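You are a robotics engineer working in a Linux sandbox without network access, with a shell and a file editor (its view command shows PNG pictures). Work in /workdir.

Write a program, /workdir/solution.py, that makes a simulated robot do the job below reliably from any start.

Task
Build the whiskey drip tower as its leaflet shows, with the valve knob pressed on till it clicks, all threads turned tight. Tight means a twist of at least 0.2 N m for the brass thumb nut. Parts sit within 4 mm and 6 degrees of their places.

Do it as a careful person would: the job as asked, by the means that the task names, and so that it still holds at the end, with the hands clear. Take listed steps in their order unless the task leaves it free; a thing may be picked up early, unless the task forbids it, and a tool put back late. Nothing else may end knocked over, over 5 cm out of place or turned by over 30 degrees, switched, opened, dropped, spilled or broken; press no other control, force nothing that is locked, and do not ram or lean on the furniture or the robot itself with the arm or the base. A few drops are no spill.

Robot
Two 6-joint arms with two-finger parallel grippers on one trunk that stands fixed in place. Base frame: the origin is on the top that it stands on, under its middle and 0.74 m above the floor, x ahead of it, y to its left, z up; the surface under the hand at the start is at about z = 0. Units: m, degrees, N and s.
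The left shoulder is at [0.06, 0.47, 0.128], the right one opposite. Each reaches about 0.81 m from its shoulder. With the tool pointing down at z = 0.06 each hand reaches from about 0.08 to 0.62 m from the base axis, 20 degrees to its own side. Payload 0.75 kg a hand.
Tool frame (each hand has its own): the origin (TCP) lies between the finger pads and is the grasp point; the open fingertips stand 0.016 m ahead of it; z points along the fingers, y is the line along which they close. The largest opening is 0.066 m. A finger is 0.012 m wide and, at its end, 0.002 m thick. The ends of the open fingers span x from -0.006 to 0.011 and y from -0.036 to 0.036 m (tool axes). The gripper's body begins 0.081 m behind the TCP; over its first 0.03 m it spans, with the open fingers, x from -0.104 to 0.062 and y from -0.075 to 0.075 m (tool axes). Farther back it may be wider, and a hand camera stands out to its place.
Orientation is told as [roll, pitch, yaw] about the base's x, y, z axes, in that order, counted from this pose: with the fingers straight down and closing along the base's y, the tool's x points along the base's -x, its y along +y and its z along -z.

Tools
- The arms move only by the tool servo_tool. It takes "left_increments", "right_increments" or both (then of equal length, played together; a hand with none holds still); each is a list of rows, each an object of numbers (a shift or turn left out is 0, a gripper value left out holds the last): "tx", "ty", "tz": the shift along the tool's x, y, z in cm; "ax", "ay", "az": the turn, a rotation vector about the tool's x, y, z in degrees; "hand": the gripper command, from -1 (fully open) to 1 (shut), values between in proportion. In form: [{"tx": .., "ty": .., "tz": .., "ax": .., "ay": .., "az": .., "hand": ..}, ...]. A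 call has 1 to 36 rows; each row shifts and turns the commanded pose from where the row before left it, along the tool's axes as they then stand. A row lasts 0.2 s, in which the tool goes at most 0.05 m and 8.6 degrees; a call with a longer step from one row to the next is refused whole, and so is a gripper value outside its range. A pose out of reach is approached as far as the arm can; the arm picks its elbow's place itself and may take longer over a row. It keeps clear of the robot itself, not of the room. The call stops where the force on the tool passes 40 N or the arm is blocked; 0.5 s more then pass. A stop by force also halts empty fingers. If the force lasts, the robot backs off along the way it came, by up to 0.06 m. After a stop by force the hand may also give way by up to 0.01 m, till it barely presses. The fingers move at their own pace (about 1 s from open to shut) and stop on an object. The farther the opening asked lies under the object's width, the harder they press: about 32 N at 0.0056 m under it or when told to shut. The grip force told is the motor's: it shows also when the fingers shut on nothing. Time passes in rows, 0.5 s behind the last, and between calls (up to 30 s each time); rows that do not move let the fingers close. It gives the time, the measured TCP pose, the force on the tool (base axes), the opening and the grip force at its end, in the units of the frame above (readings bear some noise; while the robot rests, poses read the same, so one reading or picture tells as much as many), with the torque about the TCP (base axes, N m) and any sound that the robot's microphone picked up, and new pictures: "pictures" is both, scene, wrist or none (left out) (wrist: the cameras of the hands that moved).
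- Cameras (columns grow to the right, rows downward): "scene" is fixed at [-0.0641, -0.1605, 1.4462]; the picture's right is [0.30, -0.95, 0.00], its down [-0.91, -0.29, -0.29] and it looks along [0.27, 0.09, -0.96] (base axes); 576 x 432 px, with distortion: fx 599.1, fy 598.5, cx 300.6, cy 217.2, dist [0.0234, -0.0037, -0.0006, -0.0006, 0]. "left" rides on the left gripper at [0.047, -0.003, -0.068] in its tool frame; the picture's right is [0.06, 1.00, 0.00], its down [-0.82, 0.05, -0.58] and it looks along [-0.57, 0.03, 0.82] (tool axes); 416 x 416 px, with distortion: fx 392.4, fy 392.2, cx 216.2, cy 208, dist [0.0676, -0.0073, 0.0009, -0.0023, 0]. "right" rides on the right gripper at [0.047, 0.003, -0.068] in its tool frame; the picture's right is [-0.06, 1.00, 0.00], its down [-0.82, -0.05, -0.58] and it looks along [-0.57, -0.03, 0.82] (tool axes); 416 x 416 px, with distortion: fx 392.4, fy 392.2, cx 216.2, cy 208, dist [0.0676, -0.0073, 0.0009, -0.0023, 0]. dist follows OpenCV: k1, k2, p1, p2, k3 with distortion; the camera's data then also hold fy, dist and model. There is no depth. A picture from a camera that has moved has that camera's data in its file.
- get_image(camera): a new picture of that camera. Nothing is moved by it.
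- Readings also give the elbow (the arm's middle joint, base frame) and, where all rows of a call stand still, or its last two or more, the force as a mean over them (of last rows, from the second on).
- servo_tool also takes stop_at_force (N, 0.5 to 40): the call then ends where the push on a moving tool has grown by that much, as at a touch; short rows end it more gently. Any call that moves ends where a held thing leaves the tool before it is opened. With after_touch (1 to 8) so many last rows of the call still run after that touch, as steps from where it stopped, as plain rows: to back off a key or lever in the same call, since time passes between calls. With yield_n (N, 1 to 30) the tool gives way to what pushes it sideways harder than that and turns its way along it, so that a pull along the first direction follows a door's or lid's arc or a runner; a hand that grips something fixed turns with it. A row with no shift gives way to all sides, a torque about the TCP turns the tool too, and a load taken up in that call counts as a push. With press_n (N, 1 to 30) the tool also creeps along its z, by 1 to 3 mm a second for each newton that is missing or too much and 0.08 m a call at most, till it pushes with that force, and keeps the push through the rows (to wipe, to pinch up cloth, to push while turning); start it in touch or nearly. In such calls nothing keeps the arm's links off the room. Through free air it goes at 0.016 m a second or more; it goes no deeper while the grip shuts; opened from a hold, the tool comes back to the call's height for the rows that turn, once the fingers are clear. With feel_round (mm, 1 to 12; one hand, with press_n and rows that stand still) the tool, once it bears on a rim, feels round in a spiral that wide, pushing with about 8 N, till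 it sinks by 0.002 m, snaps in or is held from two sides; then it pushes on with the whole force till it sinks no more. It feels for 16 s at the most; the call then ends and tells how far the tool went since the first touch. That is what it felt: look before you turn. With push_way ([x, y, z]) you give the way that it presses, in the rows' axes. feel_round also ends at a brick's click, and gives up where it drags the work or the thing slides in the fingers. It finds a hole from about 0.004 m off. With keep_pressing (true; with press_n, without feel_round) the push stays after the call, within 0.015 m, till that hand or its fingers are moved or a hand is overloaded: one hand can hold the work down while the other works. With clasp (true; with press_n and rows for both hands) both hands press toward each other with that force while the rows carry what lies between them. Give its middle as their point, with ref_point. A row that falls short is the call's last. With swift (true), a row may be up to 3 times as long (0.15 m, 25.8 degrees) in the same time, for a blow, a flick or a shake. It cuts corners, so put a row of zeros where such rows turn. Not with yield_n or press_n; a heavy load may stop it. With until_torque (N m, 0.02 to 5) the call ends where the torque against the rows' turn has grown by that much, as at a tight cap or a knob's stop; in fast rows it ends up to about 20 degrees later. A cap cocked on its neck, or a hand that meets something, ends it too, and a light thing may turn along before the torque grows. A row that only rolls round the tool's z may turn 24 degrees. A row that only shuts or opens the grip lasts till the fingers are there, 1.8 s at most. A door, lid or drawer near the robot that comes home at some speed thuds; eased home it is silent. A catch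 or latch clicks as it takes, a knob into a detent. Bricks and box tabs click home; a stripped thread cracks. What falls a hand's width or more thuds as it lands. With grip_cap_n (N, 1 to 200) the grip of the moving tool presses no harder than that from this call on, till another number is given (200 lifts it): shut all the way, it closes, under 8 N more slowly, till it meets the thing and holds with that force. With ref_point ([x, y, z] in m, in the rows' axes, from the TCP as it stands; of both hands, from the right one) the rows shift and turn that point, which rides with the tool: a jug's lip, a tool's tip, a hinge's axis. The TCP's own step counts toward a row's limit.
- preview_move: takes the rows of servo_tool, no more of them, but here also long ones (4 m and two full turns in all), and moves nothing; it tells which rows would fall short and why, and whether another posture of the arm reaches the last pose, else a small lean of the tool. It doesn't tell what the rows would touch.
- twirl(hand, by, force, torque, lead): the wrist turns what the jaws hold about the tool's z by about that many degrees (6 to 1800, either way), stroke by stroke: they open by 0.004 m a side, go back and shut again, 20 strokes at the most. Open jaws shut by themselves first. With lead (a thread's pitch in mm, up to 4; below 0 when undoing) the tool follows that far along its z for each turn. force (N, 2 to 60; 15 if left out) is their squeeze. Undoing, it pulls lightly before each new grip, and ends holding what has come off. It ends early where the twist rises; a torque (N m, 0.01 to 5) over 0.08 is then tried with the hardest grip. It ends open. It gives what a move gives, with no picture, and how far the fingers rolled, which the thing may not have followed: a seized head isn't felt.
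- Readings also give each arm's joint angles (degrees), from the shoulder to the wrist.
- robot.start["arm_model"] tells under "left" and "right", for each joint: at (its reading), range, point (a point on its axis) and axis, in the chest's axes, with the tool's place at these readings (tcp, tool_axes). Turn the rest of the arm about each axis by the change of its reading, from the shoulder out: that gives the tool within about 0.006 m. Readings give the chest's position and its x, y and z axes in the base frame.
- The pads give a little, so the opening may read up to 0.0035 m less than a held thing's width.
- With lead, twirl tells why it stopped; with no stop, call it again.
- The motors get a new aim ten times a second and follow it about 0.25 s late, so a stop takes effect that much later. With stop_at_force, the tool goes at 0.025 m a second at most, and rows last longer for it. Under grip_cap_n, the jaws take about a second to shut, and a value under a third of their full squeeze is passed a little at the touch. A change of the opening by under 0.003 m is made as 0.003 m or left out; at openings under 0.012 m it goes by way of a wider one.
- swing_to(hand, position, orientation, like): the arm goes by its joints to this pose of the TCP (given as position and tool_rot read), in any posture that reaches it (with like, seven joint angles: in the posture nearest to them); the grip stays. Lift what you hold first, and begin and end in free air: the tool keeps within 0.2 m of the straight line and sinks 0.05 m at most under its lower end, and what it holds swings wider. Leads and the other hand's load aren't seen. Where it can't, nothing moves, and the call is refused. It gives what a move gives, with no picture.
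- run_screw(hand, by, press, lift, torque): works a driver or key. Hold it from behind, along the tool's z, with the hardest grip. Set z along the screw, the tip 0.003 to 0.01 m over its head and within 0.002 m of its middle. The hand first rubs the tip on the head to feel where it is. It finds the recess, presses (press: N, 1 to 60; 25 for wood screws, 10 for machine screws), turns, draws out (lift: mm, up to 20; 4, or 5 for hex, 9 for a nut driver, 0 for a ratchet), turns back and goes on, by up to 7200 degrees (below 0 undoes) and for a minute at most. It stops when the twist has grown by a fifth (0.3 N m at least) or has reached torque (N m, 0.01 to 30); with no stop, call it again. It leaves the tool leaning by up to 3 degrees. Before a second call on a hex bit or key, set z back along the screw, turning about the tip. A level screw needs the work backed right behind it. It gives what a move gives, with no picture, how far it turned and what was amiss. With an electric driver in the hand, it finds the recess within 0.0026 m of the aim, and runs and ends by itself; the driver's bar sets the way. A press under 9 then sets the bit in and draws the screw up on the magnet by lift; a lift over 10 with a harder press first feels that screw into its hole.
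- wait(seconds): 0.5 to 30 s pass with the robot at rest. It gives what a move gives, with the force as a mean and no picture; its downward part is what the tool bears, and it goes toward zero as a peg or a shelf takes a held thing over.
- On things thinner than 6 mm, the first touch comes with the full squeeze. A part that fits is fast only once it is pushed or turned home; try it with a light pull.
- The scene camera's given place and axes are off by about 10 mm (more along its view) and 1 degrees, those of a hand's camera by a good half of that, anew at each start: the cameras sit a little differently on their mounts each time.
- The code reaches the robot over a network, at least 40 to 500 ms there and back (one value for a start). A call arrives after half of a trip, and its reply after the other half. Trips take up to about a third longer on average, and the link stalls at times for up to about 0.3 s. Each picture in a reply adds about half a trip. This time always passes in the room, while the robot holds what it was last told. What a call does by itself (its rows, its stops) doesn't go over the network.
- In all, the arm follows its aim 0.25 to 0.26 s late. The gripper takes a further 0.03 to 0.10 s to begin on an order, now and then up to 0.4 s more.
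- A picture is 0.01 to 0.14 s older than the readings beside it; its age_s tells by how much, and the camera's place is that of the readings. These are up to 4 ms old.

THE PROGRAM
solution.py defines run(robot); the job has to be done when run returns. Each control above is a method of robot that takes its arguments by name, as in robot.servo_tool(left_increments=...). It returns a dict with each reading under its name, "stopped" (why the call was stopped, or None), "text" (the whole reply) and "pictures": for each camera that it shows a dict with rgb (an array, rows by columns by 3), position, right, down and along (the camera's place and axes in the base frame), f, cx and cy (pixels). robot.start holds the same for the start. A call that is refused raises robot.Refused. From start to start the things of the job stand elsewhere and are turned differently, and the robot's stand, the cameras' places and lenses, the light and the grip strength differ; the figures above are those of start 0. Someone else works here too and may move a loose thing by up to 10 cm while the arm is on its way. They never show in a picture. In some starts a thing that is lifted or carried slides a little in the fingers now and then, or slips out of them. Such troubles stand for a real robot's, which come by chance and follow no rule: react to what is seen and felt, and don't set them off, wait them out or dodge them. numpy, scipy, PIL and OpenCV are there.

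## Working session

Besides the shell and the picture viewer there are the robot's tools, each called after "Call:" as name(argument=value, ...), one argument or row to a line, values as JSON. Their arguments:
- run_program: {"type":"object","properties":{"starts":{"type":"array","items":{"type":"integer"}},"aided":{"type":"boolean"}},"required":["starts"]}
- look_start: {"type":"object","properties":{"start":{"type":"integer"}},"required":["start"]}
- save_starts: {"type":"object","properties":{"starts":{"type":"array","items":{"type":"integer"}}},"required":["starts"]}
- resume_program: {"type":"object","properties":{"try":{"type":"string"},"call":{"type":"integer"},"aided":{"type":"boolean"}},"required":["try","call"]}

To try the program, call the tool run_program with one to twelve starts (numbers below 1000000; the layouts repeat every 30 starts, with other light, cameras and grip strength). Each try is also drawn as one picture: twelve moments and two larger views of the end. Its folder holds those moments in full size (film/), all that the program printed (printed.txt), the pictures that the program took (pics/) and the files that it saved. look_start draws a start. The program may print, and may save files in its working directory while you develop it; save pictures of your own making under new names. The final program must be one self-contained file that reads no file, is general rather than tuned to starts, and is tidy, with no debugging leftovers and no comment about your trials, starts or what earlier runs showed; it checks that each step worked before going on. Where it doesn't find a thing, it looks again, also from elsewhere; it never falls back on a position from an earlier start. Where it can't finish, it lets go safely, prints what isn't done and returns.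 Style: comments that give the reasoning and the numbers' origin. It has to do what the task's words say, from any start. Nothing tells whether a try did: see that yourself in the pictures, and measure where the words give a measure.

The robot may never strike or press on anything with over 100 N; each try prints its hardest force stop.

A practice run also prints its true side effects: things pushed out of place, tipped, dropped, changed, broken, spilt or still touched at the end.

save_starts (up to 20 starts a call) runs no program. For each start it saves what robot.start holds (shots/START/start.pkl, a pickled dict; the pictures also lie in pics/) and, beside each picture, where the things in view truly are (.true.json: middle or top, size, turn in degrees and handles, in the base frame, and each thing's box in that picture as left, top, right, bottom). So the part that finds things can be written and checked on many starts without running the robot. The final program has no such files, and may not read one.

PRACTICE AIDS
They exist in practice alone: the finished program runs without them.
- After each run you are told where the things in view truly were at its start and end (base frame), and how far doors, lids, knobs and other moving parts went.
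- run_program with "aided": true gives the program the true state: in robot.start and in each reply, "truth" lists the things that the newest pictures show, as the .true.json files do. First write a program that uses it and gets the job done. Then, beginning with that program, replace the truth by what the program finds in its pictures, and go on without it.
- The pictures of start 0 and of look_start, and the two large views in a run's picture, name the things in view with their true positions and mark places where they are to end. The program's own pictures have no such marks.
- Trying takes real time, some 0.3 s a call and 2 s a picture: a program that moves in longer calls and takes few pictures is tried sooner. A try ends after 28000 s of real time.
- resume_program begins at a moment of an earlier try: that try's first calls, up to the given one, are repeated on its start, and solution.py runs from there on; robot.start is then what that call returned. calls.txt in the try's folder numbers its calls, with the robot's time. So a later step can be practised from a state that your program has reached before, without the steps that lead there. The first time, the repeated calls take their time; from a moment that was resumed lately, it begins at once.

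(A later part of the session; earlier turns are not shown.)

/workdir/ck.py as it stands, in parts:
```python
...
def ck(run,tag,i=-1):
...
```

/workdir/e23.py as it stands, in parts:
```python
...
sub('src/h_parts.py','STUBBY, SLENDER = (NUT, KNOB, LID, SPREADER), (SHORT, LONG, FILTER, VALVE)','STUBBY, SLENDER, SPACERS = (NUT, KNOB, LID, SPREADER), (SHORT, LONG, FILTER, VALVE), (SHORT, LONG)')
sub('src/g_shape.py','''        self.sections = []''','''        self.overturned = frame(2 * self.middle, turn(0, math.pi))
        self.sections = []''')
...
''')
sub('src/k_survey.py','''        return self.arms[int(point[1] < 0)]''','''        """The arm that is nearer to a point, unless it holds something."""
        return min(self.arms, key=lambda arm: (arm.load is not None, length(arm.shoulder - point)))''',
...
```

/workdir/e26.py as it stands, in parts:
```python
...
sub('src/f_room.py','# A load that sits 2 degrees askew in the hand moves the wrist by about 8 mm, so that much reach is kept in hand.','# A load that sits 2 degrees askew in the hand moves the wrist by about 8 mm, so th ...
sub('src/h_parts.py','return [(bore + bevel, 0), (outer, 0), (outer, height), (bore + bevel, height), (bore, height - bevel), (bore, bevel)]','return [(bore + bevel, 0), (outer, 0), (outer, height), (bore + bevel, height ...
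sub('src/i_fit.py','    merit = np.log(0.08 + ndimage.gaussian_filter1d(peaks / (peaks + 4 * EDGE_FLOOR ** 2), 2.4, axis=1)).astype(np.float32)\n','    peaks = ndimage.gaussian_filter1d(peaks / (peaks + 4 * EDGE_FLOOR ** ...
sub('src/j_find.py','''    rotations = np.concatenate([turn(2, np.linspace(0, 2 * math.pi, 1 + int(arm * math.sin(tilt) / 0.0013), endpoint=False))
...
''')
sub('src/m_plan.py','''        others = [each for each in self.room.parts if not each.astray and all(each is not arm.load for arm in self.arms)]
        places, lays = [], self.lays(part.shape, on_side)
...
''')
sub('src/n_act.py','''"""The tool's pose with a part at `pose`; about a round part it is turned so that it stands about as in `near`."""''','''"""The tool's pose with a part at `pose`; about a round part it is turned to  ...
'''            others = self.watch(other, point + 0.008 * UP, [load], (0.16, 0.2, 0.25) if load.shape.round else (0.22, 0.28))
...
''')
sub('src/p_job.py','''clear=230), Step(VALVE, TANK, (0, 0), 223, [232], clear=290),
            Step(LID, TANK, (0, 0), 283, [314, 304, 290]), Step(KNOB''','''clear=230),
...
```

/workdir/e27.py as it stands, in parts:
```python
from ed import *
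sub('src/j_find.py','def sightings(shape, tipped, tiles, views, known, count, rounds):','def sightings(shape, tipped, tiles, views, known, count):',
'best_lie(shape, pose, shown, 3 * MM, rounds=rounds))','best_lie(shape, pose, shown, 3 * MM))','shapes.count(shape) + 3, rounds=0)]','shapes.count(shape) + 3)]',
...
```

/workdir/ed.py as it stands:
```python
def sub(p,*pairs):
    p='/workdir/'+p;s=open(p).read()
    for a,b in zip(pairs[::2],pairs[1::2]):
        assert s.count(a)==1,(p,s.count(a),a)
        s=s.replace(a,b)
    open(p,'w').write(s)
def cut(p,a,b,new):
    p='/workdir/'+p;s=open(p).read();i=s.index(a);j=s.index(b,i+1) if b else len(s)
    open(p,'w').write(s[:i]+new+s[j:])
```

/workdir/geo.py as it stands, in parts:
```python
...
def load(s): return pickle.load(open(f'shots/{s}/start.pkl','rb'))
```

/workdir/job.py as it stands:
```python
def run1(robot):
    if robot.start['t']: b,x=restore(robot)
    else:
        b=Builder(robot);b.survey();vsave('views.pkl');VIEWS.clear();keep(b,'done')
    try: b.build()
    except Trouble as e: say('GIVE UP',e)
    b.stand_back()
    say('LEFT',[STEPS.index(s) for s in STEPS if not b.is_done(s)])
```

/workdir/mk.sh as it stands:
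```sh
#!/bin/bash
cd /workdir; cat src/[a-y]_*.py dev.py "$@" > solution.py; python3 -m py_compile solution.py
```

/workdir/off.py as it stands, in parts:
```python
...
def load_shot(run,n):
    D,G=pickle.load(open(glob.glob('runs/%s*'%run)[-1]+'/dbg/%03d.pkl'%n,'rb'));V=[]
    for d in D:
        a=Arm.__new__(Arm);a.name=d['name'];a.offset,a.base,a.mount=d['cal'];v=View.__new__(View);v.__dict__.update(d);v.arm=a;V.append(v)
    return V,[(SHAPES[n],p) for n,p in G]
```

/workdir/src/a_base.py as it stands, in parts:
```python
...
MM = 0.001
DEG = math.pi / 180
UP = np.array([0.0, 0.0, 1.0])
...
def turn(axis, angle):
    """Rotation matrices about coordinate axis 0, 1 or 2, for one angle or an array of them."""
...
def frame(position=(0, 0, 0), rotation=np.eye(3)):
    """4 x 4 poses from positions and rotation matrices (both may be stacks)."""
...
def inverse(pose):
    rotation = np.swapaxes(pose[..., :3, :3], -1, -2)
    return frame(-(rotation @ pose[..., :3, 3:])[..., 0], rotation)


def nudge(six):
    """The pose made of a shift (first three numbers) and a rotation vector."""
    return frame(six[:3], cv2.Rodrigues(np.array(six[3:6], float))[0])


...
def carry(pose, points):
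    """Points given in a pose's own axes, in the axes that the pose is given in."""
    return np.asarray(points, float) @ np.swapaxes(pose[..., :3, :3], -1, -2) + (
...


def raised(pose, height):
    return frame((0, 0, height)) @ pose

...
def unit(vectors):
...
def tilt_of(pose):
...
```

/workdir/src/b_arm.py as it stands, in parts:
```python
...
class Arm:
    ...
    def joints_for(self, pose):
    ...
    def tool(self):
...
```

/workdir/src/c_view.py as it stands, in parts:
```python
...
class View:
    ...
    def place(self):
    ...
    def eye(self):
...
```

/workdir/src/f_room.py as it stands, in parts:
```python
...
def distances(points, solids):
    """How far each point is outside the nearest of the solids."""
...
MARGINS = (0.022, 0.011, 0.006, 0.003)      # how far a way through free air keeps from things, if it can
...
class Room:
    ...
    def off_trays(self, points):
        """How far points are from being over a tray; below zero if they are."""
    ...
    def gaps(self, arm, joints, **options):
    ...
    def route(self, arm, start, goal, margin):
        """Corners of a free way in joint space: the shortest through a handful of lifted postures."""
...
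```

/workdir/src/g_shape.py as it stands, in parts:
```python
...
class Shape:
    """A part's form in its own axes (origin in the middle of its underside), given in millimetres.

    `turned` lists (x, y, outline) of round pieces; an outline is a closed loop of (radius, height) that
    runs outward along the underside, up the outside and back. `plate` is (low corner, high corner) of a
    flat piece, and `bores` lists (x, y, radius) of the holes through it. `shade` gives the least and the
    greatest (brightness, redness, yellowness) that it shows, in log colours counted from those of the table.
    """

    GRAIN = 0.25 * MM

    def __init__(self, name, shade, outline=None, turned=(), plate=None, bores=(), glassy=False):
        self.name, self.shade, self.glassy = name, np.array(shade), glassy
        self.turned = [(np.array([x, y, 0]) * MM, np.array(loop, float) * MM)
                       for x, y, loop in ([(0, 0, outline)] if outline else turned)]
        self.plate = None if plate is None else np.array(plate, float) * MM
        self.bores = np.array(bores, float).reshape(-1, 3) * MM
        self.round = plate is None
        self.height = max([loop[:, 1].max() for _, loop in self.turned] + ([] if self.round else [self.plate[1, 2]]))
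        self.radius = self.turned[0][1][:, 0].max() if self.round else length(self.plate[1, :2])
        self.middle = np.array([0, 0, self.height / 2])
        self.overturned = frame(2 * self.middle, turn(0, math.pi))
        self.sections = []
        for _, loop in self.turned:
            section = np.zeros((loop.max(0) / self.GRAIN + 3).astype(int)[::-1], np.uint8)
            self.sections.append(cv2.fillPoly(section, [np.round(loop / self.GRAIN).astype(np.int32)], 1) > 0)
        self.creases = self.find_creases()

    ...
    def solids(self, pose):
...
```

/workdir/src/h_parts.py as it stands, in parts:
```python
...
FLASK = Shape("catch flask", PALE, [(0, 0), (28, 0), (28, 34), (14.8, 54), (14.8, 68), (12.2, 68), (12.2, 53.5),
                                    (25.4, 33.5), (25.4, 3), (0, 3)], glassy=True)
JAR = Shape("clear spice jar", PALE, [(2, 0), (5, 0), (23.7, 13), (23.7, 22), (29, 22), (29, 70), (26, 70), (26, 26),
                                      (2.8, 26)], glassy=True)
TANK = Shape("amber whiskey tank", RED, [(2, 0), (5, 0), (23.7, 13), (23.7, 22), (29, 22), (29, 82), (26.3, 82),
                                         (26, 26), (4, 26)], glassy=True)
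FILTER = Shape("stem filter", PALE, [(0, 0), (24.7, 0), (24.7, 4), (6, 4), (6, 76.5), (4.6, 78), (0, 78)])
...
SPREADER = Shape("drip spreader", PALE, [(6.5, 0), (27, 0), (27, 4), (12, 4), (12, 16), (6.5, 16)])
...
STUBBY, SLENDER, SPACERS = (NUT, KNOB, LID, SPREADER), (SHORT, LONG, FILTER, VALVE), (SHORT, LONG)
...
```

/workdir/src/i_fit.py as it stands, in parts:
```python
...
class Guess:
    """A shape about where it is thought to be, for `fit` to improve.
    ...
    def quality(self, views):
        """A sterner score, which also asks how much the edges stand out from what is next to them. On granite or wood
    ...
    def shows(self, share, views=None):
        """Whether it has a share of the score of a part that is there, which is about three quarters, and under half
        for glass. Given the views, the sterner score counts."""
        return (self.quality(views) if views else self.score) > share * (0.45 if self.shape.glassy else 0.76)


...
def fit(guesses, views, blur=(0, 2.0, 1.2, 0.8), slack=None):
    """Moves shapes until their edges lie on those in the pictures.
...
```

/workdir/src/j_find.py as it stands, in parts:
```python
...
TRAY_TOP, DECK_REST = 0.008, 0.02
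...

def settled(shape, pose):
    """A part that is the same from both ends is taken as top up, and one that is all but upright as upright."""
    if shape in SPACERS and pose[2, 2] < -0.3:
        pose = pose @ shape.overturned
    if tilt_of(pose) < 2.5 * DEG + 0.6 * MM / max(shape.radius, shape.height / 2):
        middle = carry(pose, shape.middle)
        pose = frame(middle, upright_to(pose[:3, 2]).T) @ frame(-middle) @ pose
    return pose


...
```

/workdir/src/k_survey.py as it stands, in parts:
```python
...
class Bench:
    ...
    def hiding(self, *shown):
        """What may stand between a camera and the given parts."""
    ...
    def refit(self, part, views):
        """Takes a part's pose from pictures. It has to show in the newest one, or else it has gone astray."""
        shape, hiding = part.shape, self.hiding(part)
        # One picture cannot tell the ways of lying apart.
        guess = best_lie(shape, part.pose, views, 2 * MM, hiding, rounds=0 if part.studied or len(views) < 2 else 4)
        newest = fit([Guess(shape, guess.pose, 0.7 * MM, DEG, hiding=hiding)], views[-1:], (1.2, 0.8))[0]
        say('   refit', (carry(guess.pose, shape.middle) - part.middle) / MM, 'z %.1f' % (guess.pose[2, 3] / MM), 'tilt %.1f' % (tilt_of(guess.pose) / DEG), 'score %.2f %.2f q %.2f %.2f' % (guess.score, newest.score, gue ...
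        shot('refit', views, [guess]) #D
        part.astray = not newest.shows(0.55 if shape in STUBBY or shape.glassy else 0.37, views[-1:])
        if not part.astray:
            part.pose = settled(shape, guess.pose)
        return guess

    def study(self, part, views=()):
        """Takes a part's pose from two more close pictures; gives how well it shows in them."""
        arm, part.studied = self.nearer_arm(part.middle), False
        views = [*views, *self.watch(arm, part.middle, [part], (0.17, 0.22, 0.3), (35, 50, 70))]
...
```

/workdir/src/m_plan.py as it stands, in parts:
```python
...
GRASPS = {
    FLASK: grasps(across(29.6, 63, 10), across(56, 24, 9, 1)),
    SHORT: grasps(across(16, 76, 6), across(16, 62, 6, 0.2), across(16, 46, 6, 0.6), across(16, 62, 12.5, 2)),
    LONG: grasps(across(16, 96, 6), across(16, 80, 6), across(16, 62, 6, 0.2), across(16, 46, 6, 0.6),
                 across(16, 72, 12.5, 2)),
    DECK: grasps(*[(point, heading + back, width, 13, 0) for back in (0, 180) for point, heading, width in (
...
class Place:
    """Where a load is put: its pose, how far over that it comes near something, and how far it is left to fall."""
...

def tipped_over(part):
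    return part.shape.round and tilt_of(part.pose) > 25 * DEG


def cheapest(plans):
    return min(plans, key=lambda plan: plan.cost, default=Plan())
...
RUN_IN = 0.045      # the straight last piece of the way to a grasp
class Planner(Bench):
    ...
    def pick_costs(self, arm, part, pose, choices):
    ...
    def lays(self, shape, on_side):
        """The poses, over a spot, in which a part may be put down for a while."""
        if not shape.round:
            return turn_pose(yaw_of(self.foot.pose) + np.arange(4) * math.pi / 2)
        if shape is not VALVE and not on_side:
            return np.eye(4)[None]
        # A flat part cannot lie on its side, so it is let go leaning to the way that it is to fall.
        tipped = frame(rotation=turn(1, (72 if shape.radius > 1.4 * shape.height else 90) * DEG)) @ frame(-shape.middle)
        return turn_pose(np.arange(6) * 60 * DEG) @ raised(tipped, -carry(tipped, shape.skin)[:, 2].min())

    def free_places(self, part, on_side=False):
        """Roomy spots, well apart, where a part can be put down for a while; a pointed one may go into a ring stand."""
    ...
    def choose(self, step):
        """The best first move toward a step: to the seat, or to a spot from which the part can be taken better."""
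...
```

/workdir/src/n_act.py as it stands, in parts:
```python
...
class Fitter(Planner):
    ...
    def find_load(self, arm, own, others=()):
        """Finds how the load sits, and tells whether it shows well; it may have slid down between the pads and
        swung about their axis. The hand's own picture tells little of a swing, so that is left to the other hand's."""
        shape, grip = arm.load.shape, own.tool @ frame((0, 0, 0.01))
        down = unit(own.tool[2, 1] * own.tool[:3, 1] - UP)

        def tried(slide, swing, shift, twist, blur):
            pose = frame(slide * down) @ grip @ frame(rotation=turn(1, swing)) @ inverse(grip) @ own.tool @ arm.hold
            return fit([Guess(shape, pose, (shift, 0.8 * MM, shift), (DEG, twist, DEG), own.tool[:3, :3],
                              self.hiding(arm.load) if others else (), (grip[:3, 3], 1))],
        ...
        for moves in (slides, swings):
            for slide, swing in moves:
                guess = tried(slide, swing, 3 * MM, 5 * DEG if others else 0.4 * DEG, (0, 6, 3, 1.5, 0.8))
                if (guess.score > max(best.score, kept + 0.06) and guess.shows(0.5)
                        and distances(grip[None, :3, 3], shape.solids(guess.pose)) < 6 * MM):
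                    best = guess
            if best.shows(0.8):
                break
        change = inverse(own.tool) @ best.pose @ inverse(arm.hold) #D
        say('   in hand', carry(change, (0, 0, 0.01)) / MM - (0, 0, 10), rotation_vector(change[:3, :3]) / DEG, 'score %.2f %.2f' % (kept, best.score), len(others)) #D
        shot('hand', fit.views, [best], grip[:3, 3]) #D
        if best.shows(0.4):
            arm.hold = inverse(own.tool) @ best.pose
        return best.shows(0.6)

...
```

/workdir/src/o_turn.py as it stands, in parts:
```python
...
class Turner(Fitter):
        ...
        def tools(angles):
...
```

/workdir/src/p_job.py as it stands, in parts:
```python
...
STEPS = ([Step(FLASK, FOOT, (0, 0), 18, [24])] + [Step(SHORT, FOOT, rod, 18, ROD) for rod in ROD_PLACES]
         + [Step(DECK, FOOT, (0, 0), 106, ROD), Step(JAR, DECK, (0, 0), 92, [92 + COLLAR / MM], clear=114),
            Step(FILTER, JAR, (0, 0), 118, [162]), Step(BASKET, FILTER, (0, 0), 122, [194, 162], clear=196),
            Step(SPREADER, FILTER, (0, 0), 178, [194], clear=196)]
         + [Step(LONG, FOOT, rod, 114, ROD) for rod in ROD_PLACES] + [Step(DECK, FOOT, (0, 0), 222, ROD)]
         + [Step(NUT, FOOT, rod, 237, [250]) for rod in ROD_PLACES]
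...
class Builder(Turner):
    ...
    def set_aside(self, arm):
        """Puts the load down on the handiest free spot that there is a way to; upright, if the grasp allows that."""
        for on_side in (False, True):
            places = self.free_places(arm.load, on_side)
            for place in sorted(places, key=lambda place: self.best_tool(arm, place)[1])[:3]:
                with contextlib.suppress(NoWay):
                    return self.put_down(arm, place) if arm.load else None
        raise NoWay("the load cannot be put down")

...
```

```bash
cd /workdir && cat > e28.py <<'EOF'
from ed import *
sub('src/g_shape.py','''that it shows, in log colours counted from those of the table.
''','''that it shows, in log colours counted from those of the table.
    `crisp` is the share of its edges that a picture of it usually shows.
''','''bores=(), glassy=False):
        self.name, self.shade, self.glassy = name, np.array(shade), glassy''','''bores=(), glassy=False, crisp=0.76):
        self.name, self.shade, self.glassy, self.crisp = name, np.array(shade), glassy, crisp''')
sub('src/h_parts.py','(0, 3)], glassy=True)','(0, 3)], glassy=True, crisp=0.45)','(2.8, 26)], glassy=True)','(2.8, 26)], glassy=True, crisp=0.45)','(4, 26)], glassy=True)','(4, 26)], glassy=True, crisp=0.62)')
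sub('src/i_fit.py','''        """Whether it has a share of the score of a part that is there, which is about three quarters, and under half
        for glass. Given the views, the sterner score counts."""
        return (self.quality(views) if views else self.score) > share * (0.45 if self.shape.glassy else 0.76)''','''        """Whether it has a share of the score of a part that is there. Given the views, the sterner score counts."""
        return (self.quality(views) if views else self.score) > share * self.shape.crisp''')
cut('src/n_act.py','        """Finds how the load sits, and tells','        change = inverse','''        """Finds how the load sits, and tells whether it shows well; it may have slid down between the pads, swung
        about their axis or got cocked. The hand's own picture tells little of a turn, so that is left to the others."""
        shape, grip = arm.load.shape, own.tool @ frame((0, 0, 0.01))
        down = unit(own.tool[2, 1] * own.tool[:3, 1] - UP) @ own.tool[:3, :3]

        def tried(move, shift, swing, cock, blur):
            pose = grip @ move @ inverse(grip) @ own.tool @ arm.hold
            twist = np.array([cock, swing if others else 0.4, cock]) * DEG
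            return fit([Guess(shape, pose, (shift, 0.8 * MM, shift), twist, own.tool[:3, :3],
                              self.hiding(arm.load) if others else (), (grip[:3, 3], 1))],
                       [own, *others], blur, [0] + [2 * MM] * len(others))[0]

        # The load is taken to have moved far only if that fits clearly better.
        best = tried(np.eye(4), 1 * MM, 2, 1, (0, 3, 1.5, 0.8))
        kept = best.score
        slides = [frame(slide * down) for slide in np.arange(0, 0.06 if shape in SLENDER else MM, 8 * MM)]
        swings = [frame(rotation=turn(1, swing * DEG)) for swing in range(-75, 76, 10) if others]
        cocks = [nudge(np.r_[0, 0, 0, spin] * DEG) for spin in itertools.product((-12, 0, 12), repeat=3) if others]
        for moves, cock in ((slides, 1), (swings, 1), (cocks, 4)):
            for move in moves:
                guess = tried(move, 3 * MM, 5, cock, (0, 6, 3, 1.5, 0.8))
                if (guess.score > max(best.score, kept + 0.04 + 0.02 * cock) and guess.shows(0.5)
                        and distances(grip[None, :3, 3], shape.solids(guess.pose)) < 6 * MM):
                    best = guess
            if best.shows(0.8):
                break
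''')
sub('src/m_plan.py','''        # A flat part cannot lie on its side, so it is let go leaning to the way that it is to fall.
        tipped = frame(rotation=turn(1, (72 if shape.radius > 1.4 * shape.height else 90) * DEG)) @ frame(-shape.middle)''','''        # The spreader cannot stand on its thin rim, so it is let go leaning to the way that it is to fall.
        tipped = frame(rotation=turn(1, (72 if shape is SPREADER else 90) * DEG)) @ frame(-shape.middle)''')
sub('src/k_survey.py','''            part.pose = settled(shape, guess.pose)
        return guess''','''            part.pose = settled(shape, guess.pose)
            # A streak of glare along a lying part can pull the fit down into what it lies on.
            skin = carry(part.pose, shape.skin)
            sunk = (TRAY_TOP * (self.room.off_trays(skin) < -5 * MM) - skin[:, 2]).max()
            part.pose = raised(part.pose, max(sunk - 0.5 * MM, 0) * tipped_over(part))
        return guess''')
sub('src/m_plan.py','''def tipped_over(part):
    return part.shape.round and tilt_of(part.pose) > 25 * DEG


''','')
sub('src/j_find.py','''def settled(shape, pose):''','''def tipped_over(part):
    return part.shape.round and tilt_of(part.pose) > 25 * DEG


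def settled(shape, pose):''')
sub('src/p_job.py','''        """Puts the load down on the handiest free spot that there is a way to; upright, if the grasp allows that."""
        for on_side in (False, True):
            places = self.free_places(arm.load, on_side)
''','''        """Puts the load down on the handiest free spot that there is a way to; upright, if the grasp allows that.
        If no spot is roomy enough, it goes back to where it came from."""
        for on_side in (False, True):
            places = self.free_places(arm.load, on_side) or [Place(arm.load.pose)]
''')
EOF
PYTHONPATH=. python3 e28.py; cat > t76.py <<'EOF'
from ck import *
import off;off.LOUD=True
b,x=ck('050_start21','found',1);arm=b.arms[1];part=x['part']
V,G=load_shot('050_start21',14)
g=[g for g in GRASPS[TANK] if g.lean==64][0]
arm.load=part;arm.grasp=g;arm.hold=inverse(g.tool);arm.aim=V[0].joints;arm.opening=V[0].opening
t=time.time();print(b.find_load(arm,V[0],V[1:]),time.time()-t,tilt_of(V[0].tool@arm.hold)/DEG)
b,_=ck('050_start13','trouble',0);p=b.choose(STEPS[18]);print(p.cost,p.grasp.lean,p.place.pose[:3,3])
b,x=ck('050_start21','found',-1)
p=b.choose(STEPS[6]);print(p.cost,p.grasp.lean,p.part.middle,p.arm.name)
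arm=p.arm;tools,cost=b.pick_costs(arm,p.part,p.part.pose,[p.grasp]);q=arm.joints_for(tools[0,cost.argmin()]@frame((0,0,-RUN_IN)));arm.opening=p.grasp.opening
print(b.room.gaps(arm,q),[b.room.route(arm,arm.joints,q,m) is not None for m in MARGINS])
EOF
OMP_NUM_THREADS=1 python3 t76.py; grep "found stem" runs/050_start21/log.txt
```

```text
   in hand [-1.69  0.1   0.79] [  9.23 -10.48 -19.01] score 0.25 0.64 2
True 5.517889738082886 16.80632988044197
6.371775004370369 -44 [ 0.26 -0.28  0.04]
0.7277695640876428 50 [ 0.61 -0.29  0.04] right
0.029599413603544233 [True, True, True, True]
   found stem filter [ 611.59 -291.17    0.58] tilt 0 score 0.82
```

```bash
cd /workdir && cp -r src src_bak9 && ./mk.sh job.py && python3 chk.py | tail -2; cat sm.sh; cat st.sh
```

```text
unused []
lines 2800 long 0
for d in runs/$1*; do echo "$(basename $d): $(grep -E '^(LEFT|GIVE|END|Traceback)' $d/log.txt | tr '\n' ' ')"; awk '/^STEP/{s=$2} /TROUBLE/{print "    ["s"]"$0}' $d/log.txt | cut -c1-130 | uniq -c; done
#!/bin/bash
# st.sh run step [level] [maxlines]: the log of one step
cd /workdir; ./lg.sh $1 ${3:-2} | awk -v s=$2 '/^STEP/{on=($2==s)} on' | grep -v '^== keep\|^ found' | sed 's/; the commanded pose.*//; s/\([0-9]\.[0-9]\)[0-9]\([] ]\)/\1\2/g; s/\[ /[/g; s/ \]/]/g' | cut -c1-150 | head -${4:-40}
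```

Call:
run_program(
  starts=[181,182,185,186,190,191,193,197,198,199,201,203],
)

```text
start 181: the program ran to its end; ended at 3957 s after 1865 calls; force stops 0; side effects: none; picture: runs/051_start181/film.png
truly, at the start (base frame, m): tower foot middle [0.36, -0.059, 0.125], turned 89.0 degrees; catch flask middle [0.196, -0.179, 0.042], turned 159.0 degrees; short copper spacer middle [0.225, 0.125, 0.052], turned -90.0 degrees; long black spacer middle [0.275, 0.15, 0.062], turned -90.0 degrees; short copper spacer middle [0.225, 0.175, 0.052], turned -90.0 degrees; long black spacer middle [0.275, 0.2, 0.062], turned -90.0 degrees; short copper spacer middle [0.225, 0.225, 0.052], turned -90.0 degrees; long black spacer middle [0.275, 0.25, 0.062], turned -90.0 degrees; walnut tower deck middle [0.408, 0.316, 0.024], turned -90.0 degrees; walnut tower deck middle [0.408, 0.164, 0.024], turned -90.0 degrees; clear spice jar middle [0.396, -0.255, 0.043], turned 51.0 degrees; stem filter middle [0.265, -0.51, 0.039], turned -141.0 degrees; spice basket middle [0.257, -0.342, 0.036], turned 89.0 degrees; drip spreader middle [0.529, -0.442, 0.008], turned 86.0 degrees; amber whiskey tank middle [0.13, -0.033, 0.041], turned 114.0 degrees; valve rod middle [0.431, -0.319, 0.057], turned -90.0 degrees
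truly, at the end (base frame, m): tower foot middle [0.361, -0.057, 0.125], turned 89.0 degrees; catch flask middle [0.365, -0.056, 0.052], turned -137.0 degrees; short copper spacer middle [0.311, -0.057, 0.062], turned -120.0 degrees; long black spacer middle [0.406, -0.113, 0.168], turned -144.0 degrees; short copper spacer middle [0.406, -0.112, 0.062], turned -111.0 degrees; long black spacer middle [0.406, -0.003, 0.168], turned -62.0 degrees; short copper spacer middle [0.406, -0.003, 0.062], turned -135.0 degrees; long black spacer middle [0.311, -0.057, 0.168], turned -70.0 degrees; walnut tower deck middle [0.358, -0.056, 0.11], turned 89.0 degrees; walnut tower deck middle [0.359, -0.058, 0.226], turned 90.0 degrees; clear spice jar middle [0.364, -0.055, 0.127], turned 77.0 degrees; stem filter middle [0.364, -0.055, 0.157], turned 65.0 degrees; spice basket middle [0.364, -0.055, 0.15], turned 114.0 degrees; drip spreader middle [0.363, -0.055, 0.186], turned 152.0 degrees; amber whiskey tank middle [0.366, -0.058, 0.249], turned 83.0 degrees; valve rod middle [0.365, -0.058, 0.268], turned -41.0 degrees

start 182: the program ran to its end; ended at 3448 s after 1702 calls; force stops 0; side effects: none; picture: runs/051_start182/film.png
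truly, at the start (base frame, m): tower foot middle [0.369, -0.007, 0.125], turned -94.0 degrees; catch flask middle [0.294, -0.273, 0.042], turned -168.0 degrees; short copper spacer middle [0.275, 0.175, 0.052], turned -90.0 degrees; long black spacer middle [0.325, 0.2, 0.062], turned -90.0 degrees; long black spacer middle [0.325, 0.25, 0.062], turned -90.0 degrees; short copper spacer middle [0.275, 0.275, 0.052], turned -90.0 degrees; long black spacer middle [0.325, 0.3, 0.062], turned -90.0 degrees; walnut tower deck middle [0.458, 0.366, 0.024], turned -90.0 degrees; walnut tower deck middle [0.458, 0.214, 0.024], turned -90.0 degrees; clear spice jar middle [0.194, -0.01, 0.035], turned 159.0 degrees; stem filter middle [0.557, -0.354, 0.044], turned -114.0 degrees; spice basket middle [0.184, -0.099, 0.028], turned 10.0 degrees; amber whiskey tank middle [0.198, -0.274, 0.041], turned 42.0 degrees; valve rod middle [0.49, -0.27, 0.057], turned -90.0 degrees; tank lid middle [0.439, -0.44, 0.014], turned 27.0 degrees; brass thumb nut middle [0.152, 0.258, 0.008], turned -14.0 degrees
truly, at the end (base frame, m): tower foot middle [0.375, -0.014, 0.125], turned -99.0 degrees; catch flask middle [0.37, -0.012, 0.052], turned 161.0 degrees; short copper spacer middle [0.34, 0.048, 0.062], turned -121.0 degrees; short copper spacer middle [0.322, -0.061, 0.062], turned -153.0 degrees; long black spacer middle [0.322, -0.061, 0.168], turned -151.0 degrees; walnut tower deck middle [0.378, -0.014, 0.11], turned -99.0 degrees; walnut tower deck middle [0.378, -0.013, 0.226], turned -99.0 degrees; clear spice jar middle [0.372, -0.011, 0.127], turned 156.0 degrees; spice basket middle [0.373, -0.012, 0.15], turned 30.0 degrees; amber whiskey tank middle [0.371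, -0.012, 0.249], turned 130.0 degrees; valve rod middle [0.37, -0.012, 0.268], turned -83.0 degrees; tank lid middle [0.37, -0.013, 0.292], turned 114.0 degrees; brass thumb nut middle [0.424, -0.022, 0.237], turned -70.0 degrees; brass thumb nut middle [0.322, -0.061, 0.237], turned 112.0 degrees; brass thumb nut middle [0.339, 0.048, 0.237], turned 81.0 degrees; valve knob middle [0.37, -0.013, 0.313], turned 131.0 degrees

start 185: the program ran to its end; ended at 3225 s after 1683 calls; force stops 0; side effects: none; picture: runs/051_start185/film.png
truly, at the start (base frame, m): tower foot middle [0.378, 0.007, 0.125], turned -106.0 degrees; catch flask middle [0.107, -0.187, 0.034], turned 20.0 degrees; short copper spacer middle [0.275, 0.175, 0.052], turned -90.0 degrees; long black spacer middle [0.325, 0.2, 0.062], turned -90.0 degrees; short copper spacer middle [0.275, 0.225, 0.052], turned -90.0 degrees; long black spacer middle [0.325, 0.25, 0.062], turned -90.0 degrees; short copper spacer middle [0.275, 0.275, 0.052], turned -90.0 degrees; long black spacer middle [0.325, 0.3, 0.062], turned -90.0 degrees; walnut tower deck middle [0.458, 0.366, 0.024], turned -90.0 degrees; walnut tower deck middle [0.458, 0.214, 0.024], turned -90.0 degrees; clear spice jar middle [0.226, 0.045, 0.035], turned 105.0 degrees; stem filter middle [0.449, -0.2, 0.047], turned -165.0 degrees; spice basket middle [0.442, -0.482, 0.028], turned -175.0 degrees; drip spreader middle [0.119, -0.049, 0.008], turned 119.0 degrees; amber whiskey tank middle [0.566, -0.351, 0.041], turned -170.0 degrees; valve rod middle [0.49, -0.27, 0.057], turned -90.0 degrees
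truly, at the end (base frame, m): tower foot middle [0.383, -0.002, 0.125], turned -112.0 degrees; catch flask middle [0.377, 0.0, 0.052], turned 103.0 degrees; short copper spacer middle [0.362, 0.065, 0.062], turned -133.0 degrees; long black spacer middle [0.361, 0.066, 0.168], turned -116.0 degrees; short copper spacer middle [0.321, -0.037, 0.062], turned -143.0 degrees; long black spacer middle [0.321, -0.037, 0.168], turned -158.0 degrees; walnut tower deck middle [0.385, -0.003, 0.11], turned -111.0 degrees; walnut tower deck middle [0.385, -0.003, 0.226], turned -111.0 degrees; clear spice jar middle [0.377, 0.0, 0.127], turned 137.0 degrees; spice basket middle [0.376, 0.0, 0.15], turned -82.0 degrees; drip spreader middle [0.376, -0.001, 0.186], turned 71.0 degrees; amber whiskey tank middle [0.378, 0.001, 0.249], turned -109.0 degrees; valve rod middle [0.378, 0.001, 0.268], turned -97.0 degrees; tank lid middle [0.378, 0.001, 0.292], turned 160.0 degrees; brass thumb nut middle [0.321, -0.037, 0.237], turned -54.0 degrees; brass thumb nut middle [0.361, 0.065, 0.237], turned -160.0 degrees

start 186: the program ran to its end; ended at 3605 s after 1721 calls; force stops 0; side effects: none; picture: runs/051_start186/film.png
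truly, at the start (base frame, m): tower foot middle [0.411, 0.016, 0.125], turned -77.0 degrees; catch flask middle [0.2, 0.033, 0.034], turned 88.0 degrees; short copper spacer middle [0.269, 0.194, 0.052], turned -90.0 degrees; long black spacer middle [0.319, 0.219, 0.062], turned -90.0 degrees; short copper spacer middle [0.269, 0.244, 0.052], turned -90.0 degrees; long black spacer middle [0.319, 0.269, 0.062], turned -90.0 degrees; short copper spacer middle [0.269, 0.294, 0.052], turned -90.0 degrees; long black spacer middle [0.319, 0.319, 0.062], turned -90.0 degrees; walnut tower deck middle [0.451, 0.386, 0.024], turned -90.0 degrees; walnut tower deck middle [0.451, 0.234, 0.024], turned -90.0 degrees; clear spice jar middle [0.297, -0.439, 0.035], turned -88.0 degrees; stem filter middle [0.553, -0.272, 0.045], turned -108.0 degrees; spice basket middle [0.259, -0.065, 0.028], turned 50.0 degrees; amber whiskey tank middle [0.502, -0.335, 0.037], turned -155.0 degrees; valve rod middle [0.49, -0.27, 0.057], turned -90.0 degrees; tank lid middle [0.508, -0.478, 0.01], turned 52.0 degrees
truly, at the end (base frame, m): tower foot middle [0.414, 0.018, 0.125], turned -77.0 degrees; short copper spacer middle [0.358, 0.062, 0.062], turned -121.0 degrees; long black spacer middle [0.357, 0.062, 0.168], turned -115.0 degrees; short copper spacer middle [0.383, -0.046, 0.062], turned -137.0 degrees; long black spacer middle [0.382, -0.045, 0.168], turned 169.0 degrees; walnut tower deck middle [0.416, 0.02, 0.226], turned -77.0 degrees; walnut tower deck middle [0.416, 0.019, 0.11], turned -77.0 degrees; clear spice jar middle [0.408, 0.016, 0.127], turned -96.0 degrees; spice basket middle [0.408, 0.016, 0.15], turned 62.0 degrees; amber whiskey tank middle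 [0.41, 0.019, 0.249], turned -70.0 degrees; valve rod middle [0.41, 0.019, 0.268], turned -47.0 degrees; tank lid middle [0.41, 0.019, 0.292], turned 134.0 degrees; brass thumb nut middle [0.358, 0.062, 0.237], turned 97.0 degrees; brass thumb nut middle [0.382, -0.045, 0.237], turned -142.0 degrees; brass thumb nut middle [0.463, 0.029, 0.237], turned 118.0 degrees; valve knob middle [0.41, 0.019, 0.313], turned -48.0 degrees

start 190: the program ran to its end; ended at 3295 s after 1632 calls; force stops 0; side effects: none; picture: runs/051_start190/film.png
truly, at the start (base frame, m): tower foot middle [0.381, 0.017, 0.125], turned -92.0 degrees; catch flask middle [0.311, -0.13, 0.042], turned -170.0 degrees; short copper spacer middle [0.275, 0.175, 0.052], turned -90.0 degrees; long black spacer middle [0.325, 0.2, 0.062], turned -90.0 degrees; short copper spacer middle [0.275, 0.225, 0.052], turned -90.0 degrees; long black spacer middle [0.325, 0.25, 0.062], turned -90.0 degrees; short copper spacer middle [0.275, 0.275, 0.052], turned -90.0 degrees; long black spacer middle [0.325, 0.3, 0.062], turned -90.0 degrees; walnut tower deck middle [0.458, 0.366, 0.024], turned -90.0 degrees; walnut tower deck middle [0.458, 0.214, 0.024], turned -90.0 degrees; clear spice jar middle [0.143, -0.053, 0.035], turned 163.0 degrees; stem filter middle [0.53, -0.387, 0.047], turned -3.0 degrees; spice basket middle [0.44, -0.352, 0.036], turned 179.0 degrees; drip spreader middle [0.217, -0.35, 0.012], turned -71.0 degrees; amber whiskey tank middle [0.119, -0.183, 0.041], turned 23.0 degrees; valve rod middle [0.49, -0.27, 0.057], turned -90.0 degrees
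truly, at the end (base frame, m): tower foot middle [0.38, 0.019, 0.125], turned -93.0 degrees; catch flask middle [0.376, 0.018, 0.052], turned -159.0 degrees; short copper spacer middle [0.43, 0.016, 0.062], turned 165.0 degrees; long black spacer middle [0.43, 0.016, 0.168], turned -167.0 degrees; short copper spacer middle [0.339, 0.077, 0.062], turned -114.0 degrees; long black spacer middle [0.339, 0.077, 0.168], turned -116.0 degrees; short copper spacer middle [0.332, -0.034, 0.062], turned -155.0 degrees; long black spacer middle [0.332, -0.034, 0.168], turned -158.0 degrees; walnut tower deck middle [0.383, 0.018, 0.11], turned -93.0 degrees; walnut tower deck middle [0.382, 0.019, 0.226], turned -93.0 degrees; clear spice jar middle [0.377, 0.018, 0.127], turned 77.0 degrees; stem filter middle [0.376, 0.018, 0.157], turned 48.0 degrees; spice basket middle [0.377, 0.019, 0.15], turned -126.0 degrees; drip spreader middle [0.376, 0.018, 0.186], turned -150.0 degrees; amber whiskey tank middle [0.375, 0.019, 0.249], turned 65.0 degrees; valve rod middle [0.375, 0.019, 0.268], turned -94.0 degrees

start 191: the program did not end by itself; ended at 1912 s after 994 calls; force stops 0; side effects: to nut2 is still touched; picture: runs/051_start191/film.png
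truly, at the start (base frame, m): tower foot middle [0.392, 0.02, 0.125], turned 13.0 degrees; catch flask middle [0.173, 0.089, 0.034], turned 167.0 degrees; short copper spacer middle [0.275, 0.175, 0.052], turned -90.0 degrees; long black spacer middle [0.325, 0.2, 0.062], turned -90.0 degrees; short copper spacer middle [0.275, 0.225, 0.052], turned -90.0 degrees; long black spacer middle [0.325, 0.25, 0.062], turned -90.0 degrees; short copper spacer middle [0.275, 0.275, 0.052], turned -90.0 degrees; long black spacer middle [0.325, 0.3, 0.062], turned -90.0 degrees; walnut tower deck middle [0.457, 0.366, 0.024], turned -90.0 degrees; walnut tower deck middle [0.457, 0.214, 0.024], turned -90.0 degrees; clear spice jar middle [0.326, -0.143, 0.043], turned 17.0 degrees; stem filter middle [0.499, -0.404, 0.047], turned 6.0 degrees; spice basket middle [0.168, -0.239, 0.028], turned 12.0 degrees; drip spreader middle [0.17, -0.366, 0.008], turned 59.0 degrees; amber whiskey tank middle [0.183, -0.119, 0.041], turned 88.0 degrees; valve rod middle [0.49, -0.27, 0.057], turned -90.0 degrees
truly, at the end (base frame, m): tower foot middle [0.392, 0.02, 0.125], turned 13.0 degrees; short copper spacer middle [0.349, -0.036, 0.062], turned -137.0 degrees; long black spacer middle [0.349, -0.036, 0.168], turned -145.0 degrees; long black spacer middle [0.456, -0.011, 0.168], turned 163.0 degrees; walnut tower deck middle [0.391, 0.023, 0.11], turned 13.0 degrees; walnut tower deck middle [0.391, 0.022, 0.226], turned 13.0 degrees; stem filter middle [0.393, 0.015, 0.157], turned 44.0 degrees; drip spreader middle [0.393, 0.015, 0.186], turned -91.0 degrees; amber whiskey tank middle [0.201, -0.123, 0.036], turned 86.0 degrees; valve rod middle [0.49, -0.27, 0.057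], turned -90.0 degrees; tank lid middle [0.356, -0.336, 0.018], turned 137.0 degrees; brass thumb nut middle [0.381, 0.069, 0.243], turned 72.0 degrees; brass thumb nut middle [0.305, 0.338, 0.016], turned -23.0 degrees; valve knob middle [0.274, -0.269, 0.017], turned -28.0 degrees; tower frame board middle [0.39, 0.29, 0.017], turned -90.0 degrees; tower leaflet middle [0.648, -0.046, 0.133], turned -91.0 degrees

start 193: the program ran to its end; ended at 3752 s after 1639 calls; force stops 0; side effects: none; picture: runs/051_start193/film.png
truly, at the start (base frame, m): tower foot middle [0.238, 0.003, 0.125], turned 79.0 degrees; catch flask middle [0.413, -0.337, 0.042], turned -120.0 degrees; short copper spacer middle [0.275, 0.175, 0.052], turned -90.0 degrees; long black spacer middle [0.325, 0.2, 0.062], turned -90.0 degrees; short copper spacer middle [0.275, 0.225, 0.052], turned -90.0 degrees; long black spacer middle [0.325, 0.25, 0.062], turned -90.0 degrees; short copper spacer middle [0.275, 0.275, 0.052], turned -90.0 degrees; long black spacer middle [0.325, 0.3, 0.062], turned -90.0 degrees; walnut tower deck middle [0.458, 0.366, 0.024], turned -90.0 degrees; walnut tower deck middle [0.458, 0.214, 0.024], turned -90.0 degrees; clear spice jar middle [0.423, 0.027, 0.035], turned -8.0 degrees; stem filter middle [0.322, -0.178, 0.047], turned -43.0 degrees; spice basket middle [0.249, -0.438, 0.033], turned -156.0 degrees; drip spreader middle [0.399, -0.473, 0.008], turned -131.0 degrees; amber whiskey tank middle [0.599, -0.437, 0.041], turned -10.0 degrees; valve rod middle [0.49, -0.27, 0.057], turned -90.0 degrees
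truly, at the end (base frame, m): tower foot middle [0.243, 0.005, 0.125], turned 81.0 degrees; short copper spacer middle [0.193, 0.012, 0.062], turned -133.0 degrees; long black spacer middle [0.193, 0.013, 0.168], turned -137.0 degrees; long black spacer middle [0.279, -0.057, 0.168], turned 170.0 degrees; walnut tower deck middle [0.24, 0.004, 0.11], turned 81.0 degrees; walnut tower deck middle [0.241, 0.004, 0.226], turned 81.0 degrees; amber whiskey tank middle [0.247, 0.004, 0.249], turned 86.0 degrees; valve rod middle [0.247, 0.004, 0.268], turned -60.0 degrees; tank lid middle [0.247, 0.003, 0.292], turned -44.0 degrees; brass thumb nut middle [0.278, -0.057, 0.237], turned 20.0 degrees; brass thumb nut middle [0.296, 0.052, 0.237], turned -79.0 degrees; brass thumb nut middle [0.193, 0.013, 0.237], turned -87.0 degrees; valve knob middle [0.247, 0.003, 0.313], turned -145.0 degrees; tower frame board middle [0.39, 0.29, 0.017], turned -90.0 degrees; tower glass board middle [0.39, -0.27, 0.016], turned -90.0 degrees

start 197: the program ran to its end; ended at 4032 s after 2195 calls; force stops 1, the hardest at 40 N; side effects: none; picture: runs/051_start197/film.png
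truly, at the start (base frame, m): tower foot middle [0.434, -0.049, 0.125], turned -92.0 degrees; catch flask middle [0.659, -0.323, 0.034], turned 29.0 degrees; short copper spacer middle [0.262, 0.107, 0.052], turned -89.0 degrees; long black spacer middle [0.311, 0.133, 0.062], turned -89.0 degrees; short copper spacer middle [0.261, 0.157, 0.052], turned -89.0 degrees; long black spacer middle [0.31, 0.183, 0.062], turned -89.0 degrees; short copper spacer middle [0.26, 0.207, 0.052], turned -89.0 degrees; long black spacer middle [0.309, 0.233, 0.062], turned -89.0 degrees; walnut tower deck middle [0.44, 0.302, 0.024], turned -89.0 degrees; walnut tower deck middle [0.444, 0.15, 0.024], turned -89.0 degrees; clear spice jar middle [0.485, -0.261, 0.043], turned -157.0 degrees; stem filter middle [0.497, -0.366, 0.047], turned -174.0 degrees; spice basket middle [0.243, -0.072, 0.028], turned -34.0 degrees; drip spreader middle [0.261, -0.396, 0.016], turned 86.0 degrees; amber whiskey tank middle [0.145, -0.272, 0.041], turned 79.0 degrees; valve rod middle [0.49, -0.32, 0.057], turned -90.0 degrees
truly, at the end (base frame, m): tower foot middle [0.439, -0.054, 0.125], turned -96.0 degrees; short copper spacer middle [0.401, 0.005, 0.062], turned -119.0 degrees; long black spacer middle [0.388, -0.104, 0.168], turned -128.0 degrees; short copper spacer middle [0.388, -0.104, 0.062], turned -139.0 degrees; long black spacer middle [0.401, 0.005, 0.168], turned -80.0 degrees; walnut tower deck middle [0.441, -0.055, 0.11], turned -97.0 degrees; walnut tower deck middle [0.442, -0.054, 0.226], turned -96.0 degrees; clear spice jar middle [0.434, -0.054, 0.127], turned -99.0 degrees; spice basket middle [0.434, -0.053, 0.15], turned -19.0 degrees; amber whiskey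 tank middle [0.435, -0.053, 0.249], turned 140.0 degrees; valve rod middle [0.435, -0.053, 0.268], turned -51.0 degrees; tank lid middle [0.435, -0.054, 0.292], turned 36.0 degrees; brass thumb nut middle [0.4, 0.005, 0.237], turned -12.0 degrees; brass thumb nut middle [0.489, -0.06, 0.237], turned 150.0 degrees; brass thumb nut middle [0.388, -0.104, 0.237], turned -15.0 degrees; valve knob middle [0.434, -0.054, 0.313], turned -32.0 degrees

start 198: the program ran to its end; ended at 3895 s after 1838 calls; force stops 0; side effects: none; picture: runs/051_start198/film.png
truly, at the start (base frame, m): tower foot middle [0.387, 0.015, 0.125], turned -86.0 degrees; catch flask middle [0.183, -0.052, 0.034], turned 173.0 degrees; short copper spacer middle [0.265, 0.227, 0.052], turned -91.0 degrees; long black spacer middle [0.315, 0.251, 0.062], turned -91.0 degrees; short copper spacer middle [0.266, 0.277, 0.052], turned -91.0 degrees; long black spacer middle [0.317, 0.301, 0.062], turned -91.0 degrees; short copper spacer middle [0.267, 0.327, 0.052], turned -91.0 degrees; long black spacer middle [0.318, 0.351, 0.062], turned -91.0 degrees; walnut tower deck middle [0.452, 0.414, 0.024], turned -91.0 degrees; walnut tower deck middle [0.448, 0.262, 0.024], turned -91.0 degrees; clear spice jar middle [0.447, -0.19, 0.043], turned 114.0 degrees; stem filter middle [0.564, -0.389, 0.043], turned 103.0 degrees; spice basket middle [0.246, -0.331, 0.036], turned 20.0 degrees; drip spreader middle [0.481, -0.375, 0.016], turned -165.0 degrees; amber whiskey tank middle [0.226, -0.474, 0.041], turned -143.0 degrees; valve rod middle [0.49, -0.27, 0.057], turned -90.0 degrees
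truly, at the end (base frame, m): tower foot middle [0.396, 0.018, 0.125], turned -84.0 degrees; catch flask middle [0.391, 0.017, 0.052], turned -177.0 degrees; short copper spacer middle [0.346, 0.068, 0.062], turned -134.0 degrees; long black spacer middle [0.346, 0.068, 0.168], turned -124.0 degrees; short copper spacer middle [0.357, -0.042, 0.062], turned -153.0 degrees; long black spacer middle [0.357, -0.041, 0.168], turned -14.0 degrees; walnut tower deck middle [0.399, 0.019, 0.226], turned -84.0 degrees; walnut tower deck middle [0.399, 0.019, 0.11], turned -84.0 degrees; clear spice jar middle [0.392, 0.019, 0.127], turned 140.0 degrees; spice basket middle [0.392, 0.018, 0.15], turned 117.0 degrees; drip spreader middle [0.391, 0.018, 0.186], turned -135.0 degrees; amber whiskey tank middle [0.392, 0.018, 0.249], turned 20.0 degrees; valve rod middle [0.393, 0.018, 0.268], turned -104.0 degrees; tank lid middle [0.392, 0.018, 0.292], turned -108.0 degrees; brass thumb nut middle [0.446, 0.023, 0.237], turned 167.0 degrees; brass thumb nut middle [0.357, -0.041, 0.237], turned 76.0 degrees

start 199: the program ran to its end; ended at 3703 s after 1626 calls; force stops 0; side effects: none; picture: runs/051_start199/film.png
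truly, at the start (base frame, m): tower foot middle [0.358, 0.013, 0.125], turned -100.0 degrees; catch flask middle [0.158, -0.165, 0.034], turned -126.0 degrees; long black spacer middle [0.325, 0.2, 0.062], turned -90.0 degrees; short copper spacer middle [0.275, 0.225, 0.052], turned -90.0 degrees; long black spacer middle [0.325, 0.25, 0.062], turned -90.0 degrees; short copper spacer middle [0.275, 0.275, 0.052], turned -90.0 degrees; long black spacer middle [0.325, 0.3, 0.062], turned -90.0 degrees; walnut tower deck middle [0.458, 0.366, 0.024], turned -90.0 degrees; walnut tower deck middle [0.458, 0.214, 0.024], turned -90.0 degrees; clear spice jar middle [0.329, -0.211, 0.043], turned -92.0 degrees; stem filter middle [0.165, -0.032, 0.039], turned 49.0 degrees; spice basket middle [0.228, -0.268, 0.034], turned -6.0 degrees; drip spreader middle [0.293, -0.412, 0.016], turned -27.0 degrees; amber whiskey tank middle [0.604, -0.348, 0.041], turned -108.0 degrees; valve rod middle [0.49, -0.27, 0.057], turned -90.0 degrees; tank lid middle [0.403, -0.413, 0.018], turned -37.0 degrees
truly, at the end (base frame, m): tower foot middle [0.36, 0.016, 0.125], turned -99.0 degrees; catch flask middle [0.356, 0.017, 0.052], turned -132.0 degrees; short copper spacer middle [0.409, 0.008, 0.062], turned 163.0 degrees; long black spacer middle [0.409, 0.008, 0.168], turned -172.0 degrees; short copper spacer middle [0.324, 0.077, 0.062], turned -111.0 degrees; long black spacer middle [0.324, 0.077, 0.168], turned -114.0 degrees; short copper spacer middle [0.307, -0.032, 0.062], turned -154.0 degrees; long black spacer middle [0.307, -0.032, 0.168], turned -154.0 degrees; walnut tower deck middle [0.362, 0.016, 0.11], turned -99.0 degrees; walnut tower deck middle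 [0.362, 0.016, 0.226], turned -99.0 degrees; clear spice jar middle [0.355, 0.018, 0.127], turned -34.0 degrees; stem filter middle [0.356, 0.018, 0.157], turned 32.0 degrees; spice basket middle [0.356, 0.018, 0.15], turned -142.0 degrees; drip spreader middle [0.356, 0.017, 0.186], turned 33.0 degrees; amber whiskey tank middle [0.355, 0.017, 0.249], turned -41.0 degrees; valve rod middle [0.356, 0.017, 0.268], turned -30.0 degrees

start 201: the program ran to its end; ended at 4053 s after 2012 calls; force stops 0; side effects: none; picture: runs/051_start201/film.png
truly, at the start (base frame, m): tower foot middle [0.265, -0.002, 0.125], turned -10.0 degrees; catch flask middle [0.181, -0.274, 0.034], turned 163.0 degrees; short copper spacer middle [0.275, 0.175, 0.052], turned -90.0 degrees; long black spacer middle [0.325, 0.2, 0.062], turned -90.0 degrees; short copper spacer middle [0.275, 0.225, 0.052], turned -90.0 degrees; short copper spacer middle [0.275, 0.275, 0.052], turned -90.0 degrees; long black spacer middle [0.325, 0.3, 0.062], turned -90.0 degrees; walnut tower deck middle [0.458, 0.366, 0.024], turned -90.0 degrees; walnut tower deck middle [0.458, 0.214, 0.024], turned -90.0 degrees; clear spice jar middle [0.138, -0.147, 0.035], turned 13.0 degrees; stem filter middle [0.608, -0.292, 0.039], turned -47.0 degrees; spice basket middle [0.389, -0.494, 0.028], turned -86.0 degrees; drip spreader middle [0.263, -0.187, 0.016], turned 165.0 degrees; amber whiskey tank middle [0.415, 0.076, 0.041], turned 179.0 degrees; valve rod middle [0.49, -0.27, 0.057], turned -90.0 degrees; tank lid middle [0.325, -0.279, 0.018], turned 44.0 degrees
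truly, at the end (base frame, m): tower foot middle [0.266, -0.003, 0.125], turned -10.0 degrees; catch flask middle [0.266, -0.008, 0.052], turned 164.0 degrees; short copper spacer middle [0.275, 0.045, 0.062], turned -119.0 degrees; long black spacer middle [0.274, 0.045, 0.168], turned -115.0 degrees; short copper spacer middle [0.205, -0.039, 0.062], turned -142.0 degrees; long black spacer middle [0.204, -0.039, 0.168], turned -151.0 degrees; short copper spacer middle [0.313, -0.057, 0.062], turned 120.0 degrees; walnut tower deck middle [0.267, -0.001, 0.11], turned -10.0 degrees; walnut tower deck middle [0.266, -0.002, 0.226], turned -10.0 degrees; clear spice jar middle [0.267, -0.009, 0.127], turned 55.0 degrees; stem filter middle [0.267, -0.008, 0.157], turned -26.0 degrees; spice basket middle [0.267, -0.008, 0.15], turned 84.0 degrees; drip spreader middle [0.267, -0.008, 0.186], turned 130.0 degrees; amber whiskey tank middle [0.265, -0.009, 0.249], turned 161.0 degrees; valve rod middle [0.265, -0.009, 0.268], turned -53.0 degrees; tank lid middle [0.265, -0.009, 0.292], turned 92.0 degrees

start 203: the program ran to its end; ended at 3482 s after 1747 calls; force stops 0; side effects: none; picture: runs/051_start203/film.png
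truly, at the start (base frame, m): tower foot middle [0.365, 0.032, 0.125], turned -92.0 degrees; catch flask middle [0.261, -0.185, 0.042], turned 75.0 degrees; short copper spacer middle [0.275, 0.175, 0.052], turned -90.0 degrees; long black spacer middle [0.325, 0.2, 0.062], turned -90.0 degrees; short copper spacer middle [0.275, 0.225, 0.052], turned -90.0 degrees; long black spacer middle [0.325, 0.25, 0.062], turned -90.0 degrees; short copper spacer middle [0.275, 0.275, 0.052], turned -90.0 degrees; long black spacer middle [0.325, 0.3, 0.062], turned -90.0 degrees; walnut tower deck middle [0.458, 0.366, 0.024], turned -90.0 degrees; walnut tower deck middle [0.458, 0.214, 0.024], turned -90.0 degrees; clear spice jar middle [0.175, -0.055, 0.035], turned 90.0 degrees; stem filter middle [0.586, -0.263, 0.039], turned -67.0 degrees; spice basket middle [0.471, -0.395, 0.036], turned 109.0 degrees; drip spreader middle [0.324, -0.449, 0.008], turned -28.0 degrees; amber whiskey tank middle [0.257, -0.348, 0.049], turned -64.0 degrees; valve rod middle [0.49, -0.27, 0.057], turned -90.0 degrees
truly, at the end (base frame, m): tower foot middle [0.37, 0.034, 0.125], turned -95.0 degrees; short copper spacer middle [0.33, 0.093, 0.062], turned -113.0 degrees; long black spacer middle [0.33, 0.093, 0.168], turned -117.0 degrees; short copper spacer middle [0.321, -0.017, 0.062], turned -149.0 degrees; long black spacer middle [0.321, -0.016, 0.168], turned -149.0 degrees; walnut tower deck middle [0.373, 0.035, 0.11], turned -95.0 degrees; walnut tower deck middle [0.373, 0.034, 0.226], turned -95.0 degrees; amber whiskey tank middle [0.364, 0.035, 0.249], turned 58.0 degrees; valve rod middle [0.364, 0.035, 0.268], turned -88.0 degrees; tank lid middle [0.364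, 0.036, 0.292], turned 167.0 degrees; brass thumb nut middle [0.42, 0.03, 0.237], turned 83.0 degrees; brass thumb nut middle [0.321, -0.017, 0.237], turned -2.0 degrees; brass thumb nut middle [0.329, 0.093, 0.237], turned -2.0 degrees; valve knob middle [0.364, 0.036, 0.313], turned -19.0 degrees; tower frame board middle [0.39, 0.29, 0.017], turned -90.0 degrees; tower glass board middle [0.39, -0.27, 0.016], turned -90.0 degrees
```

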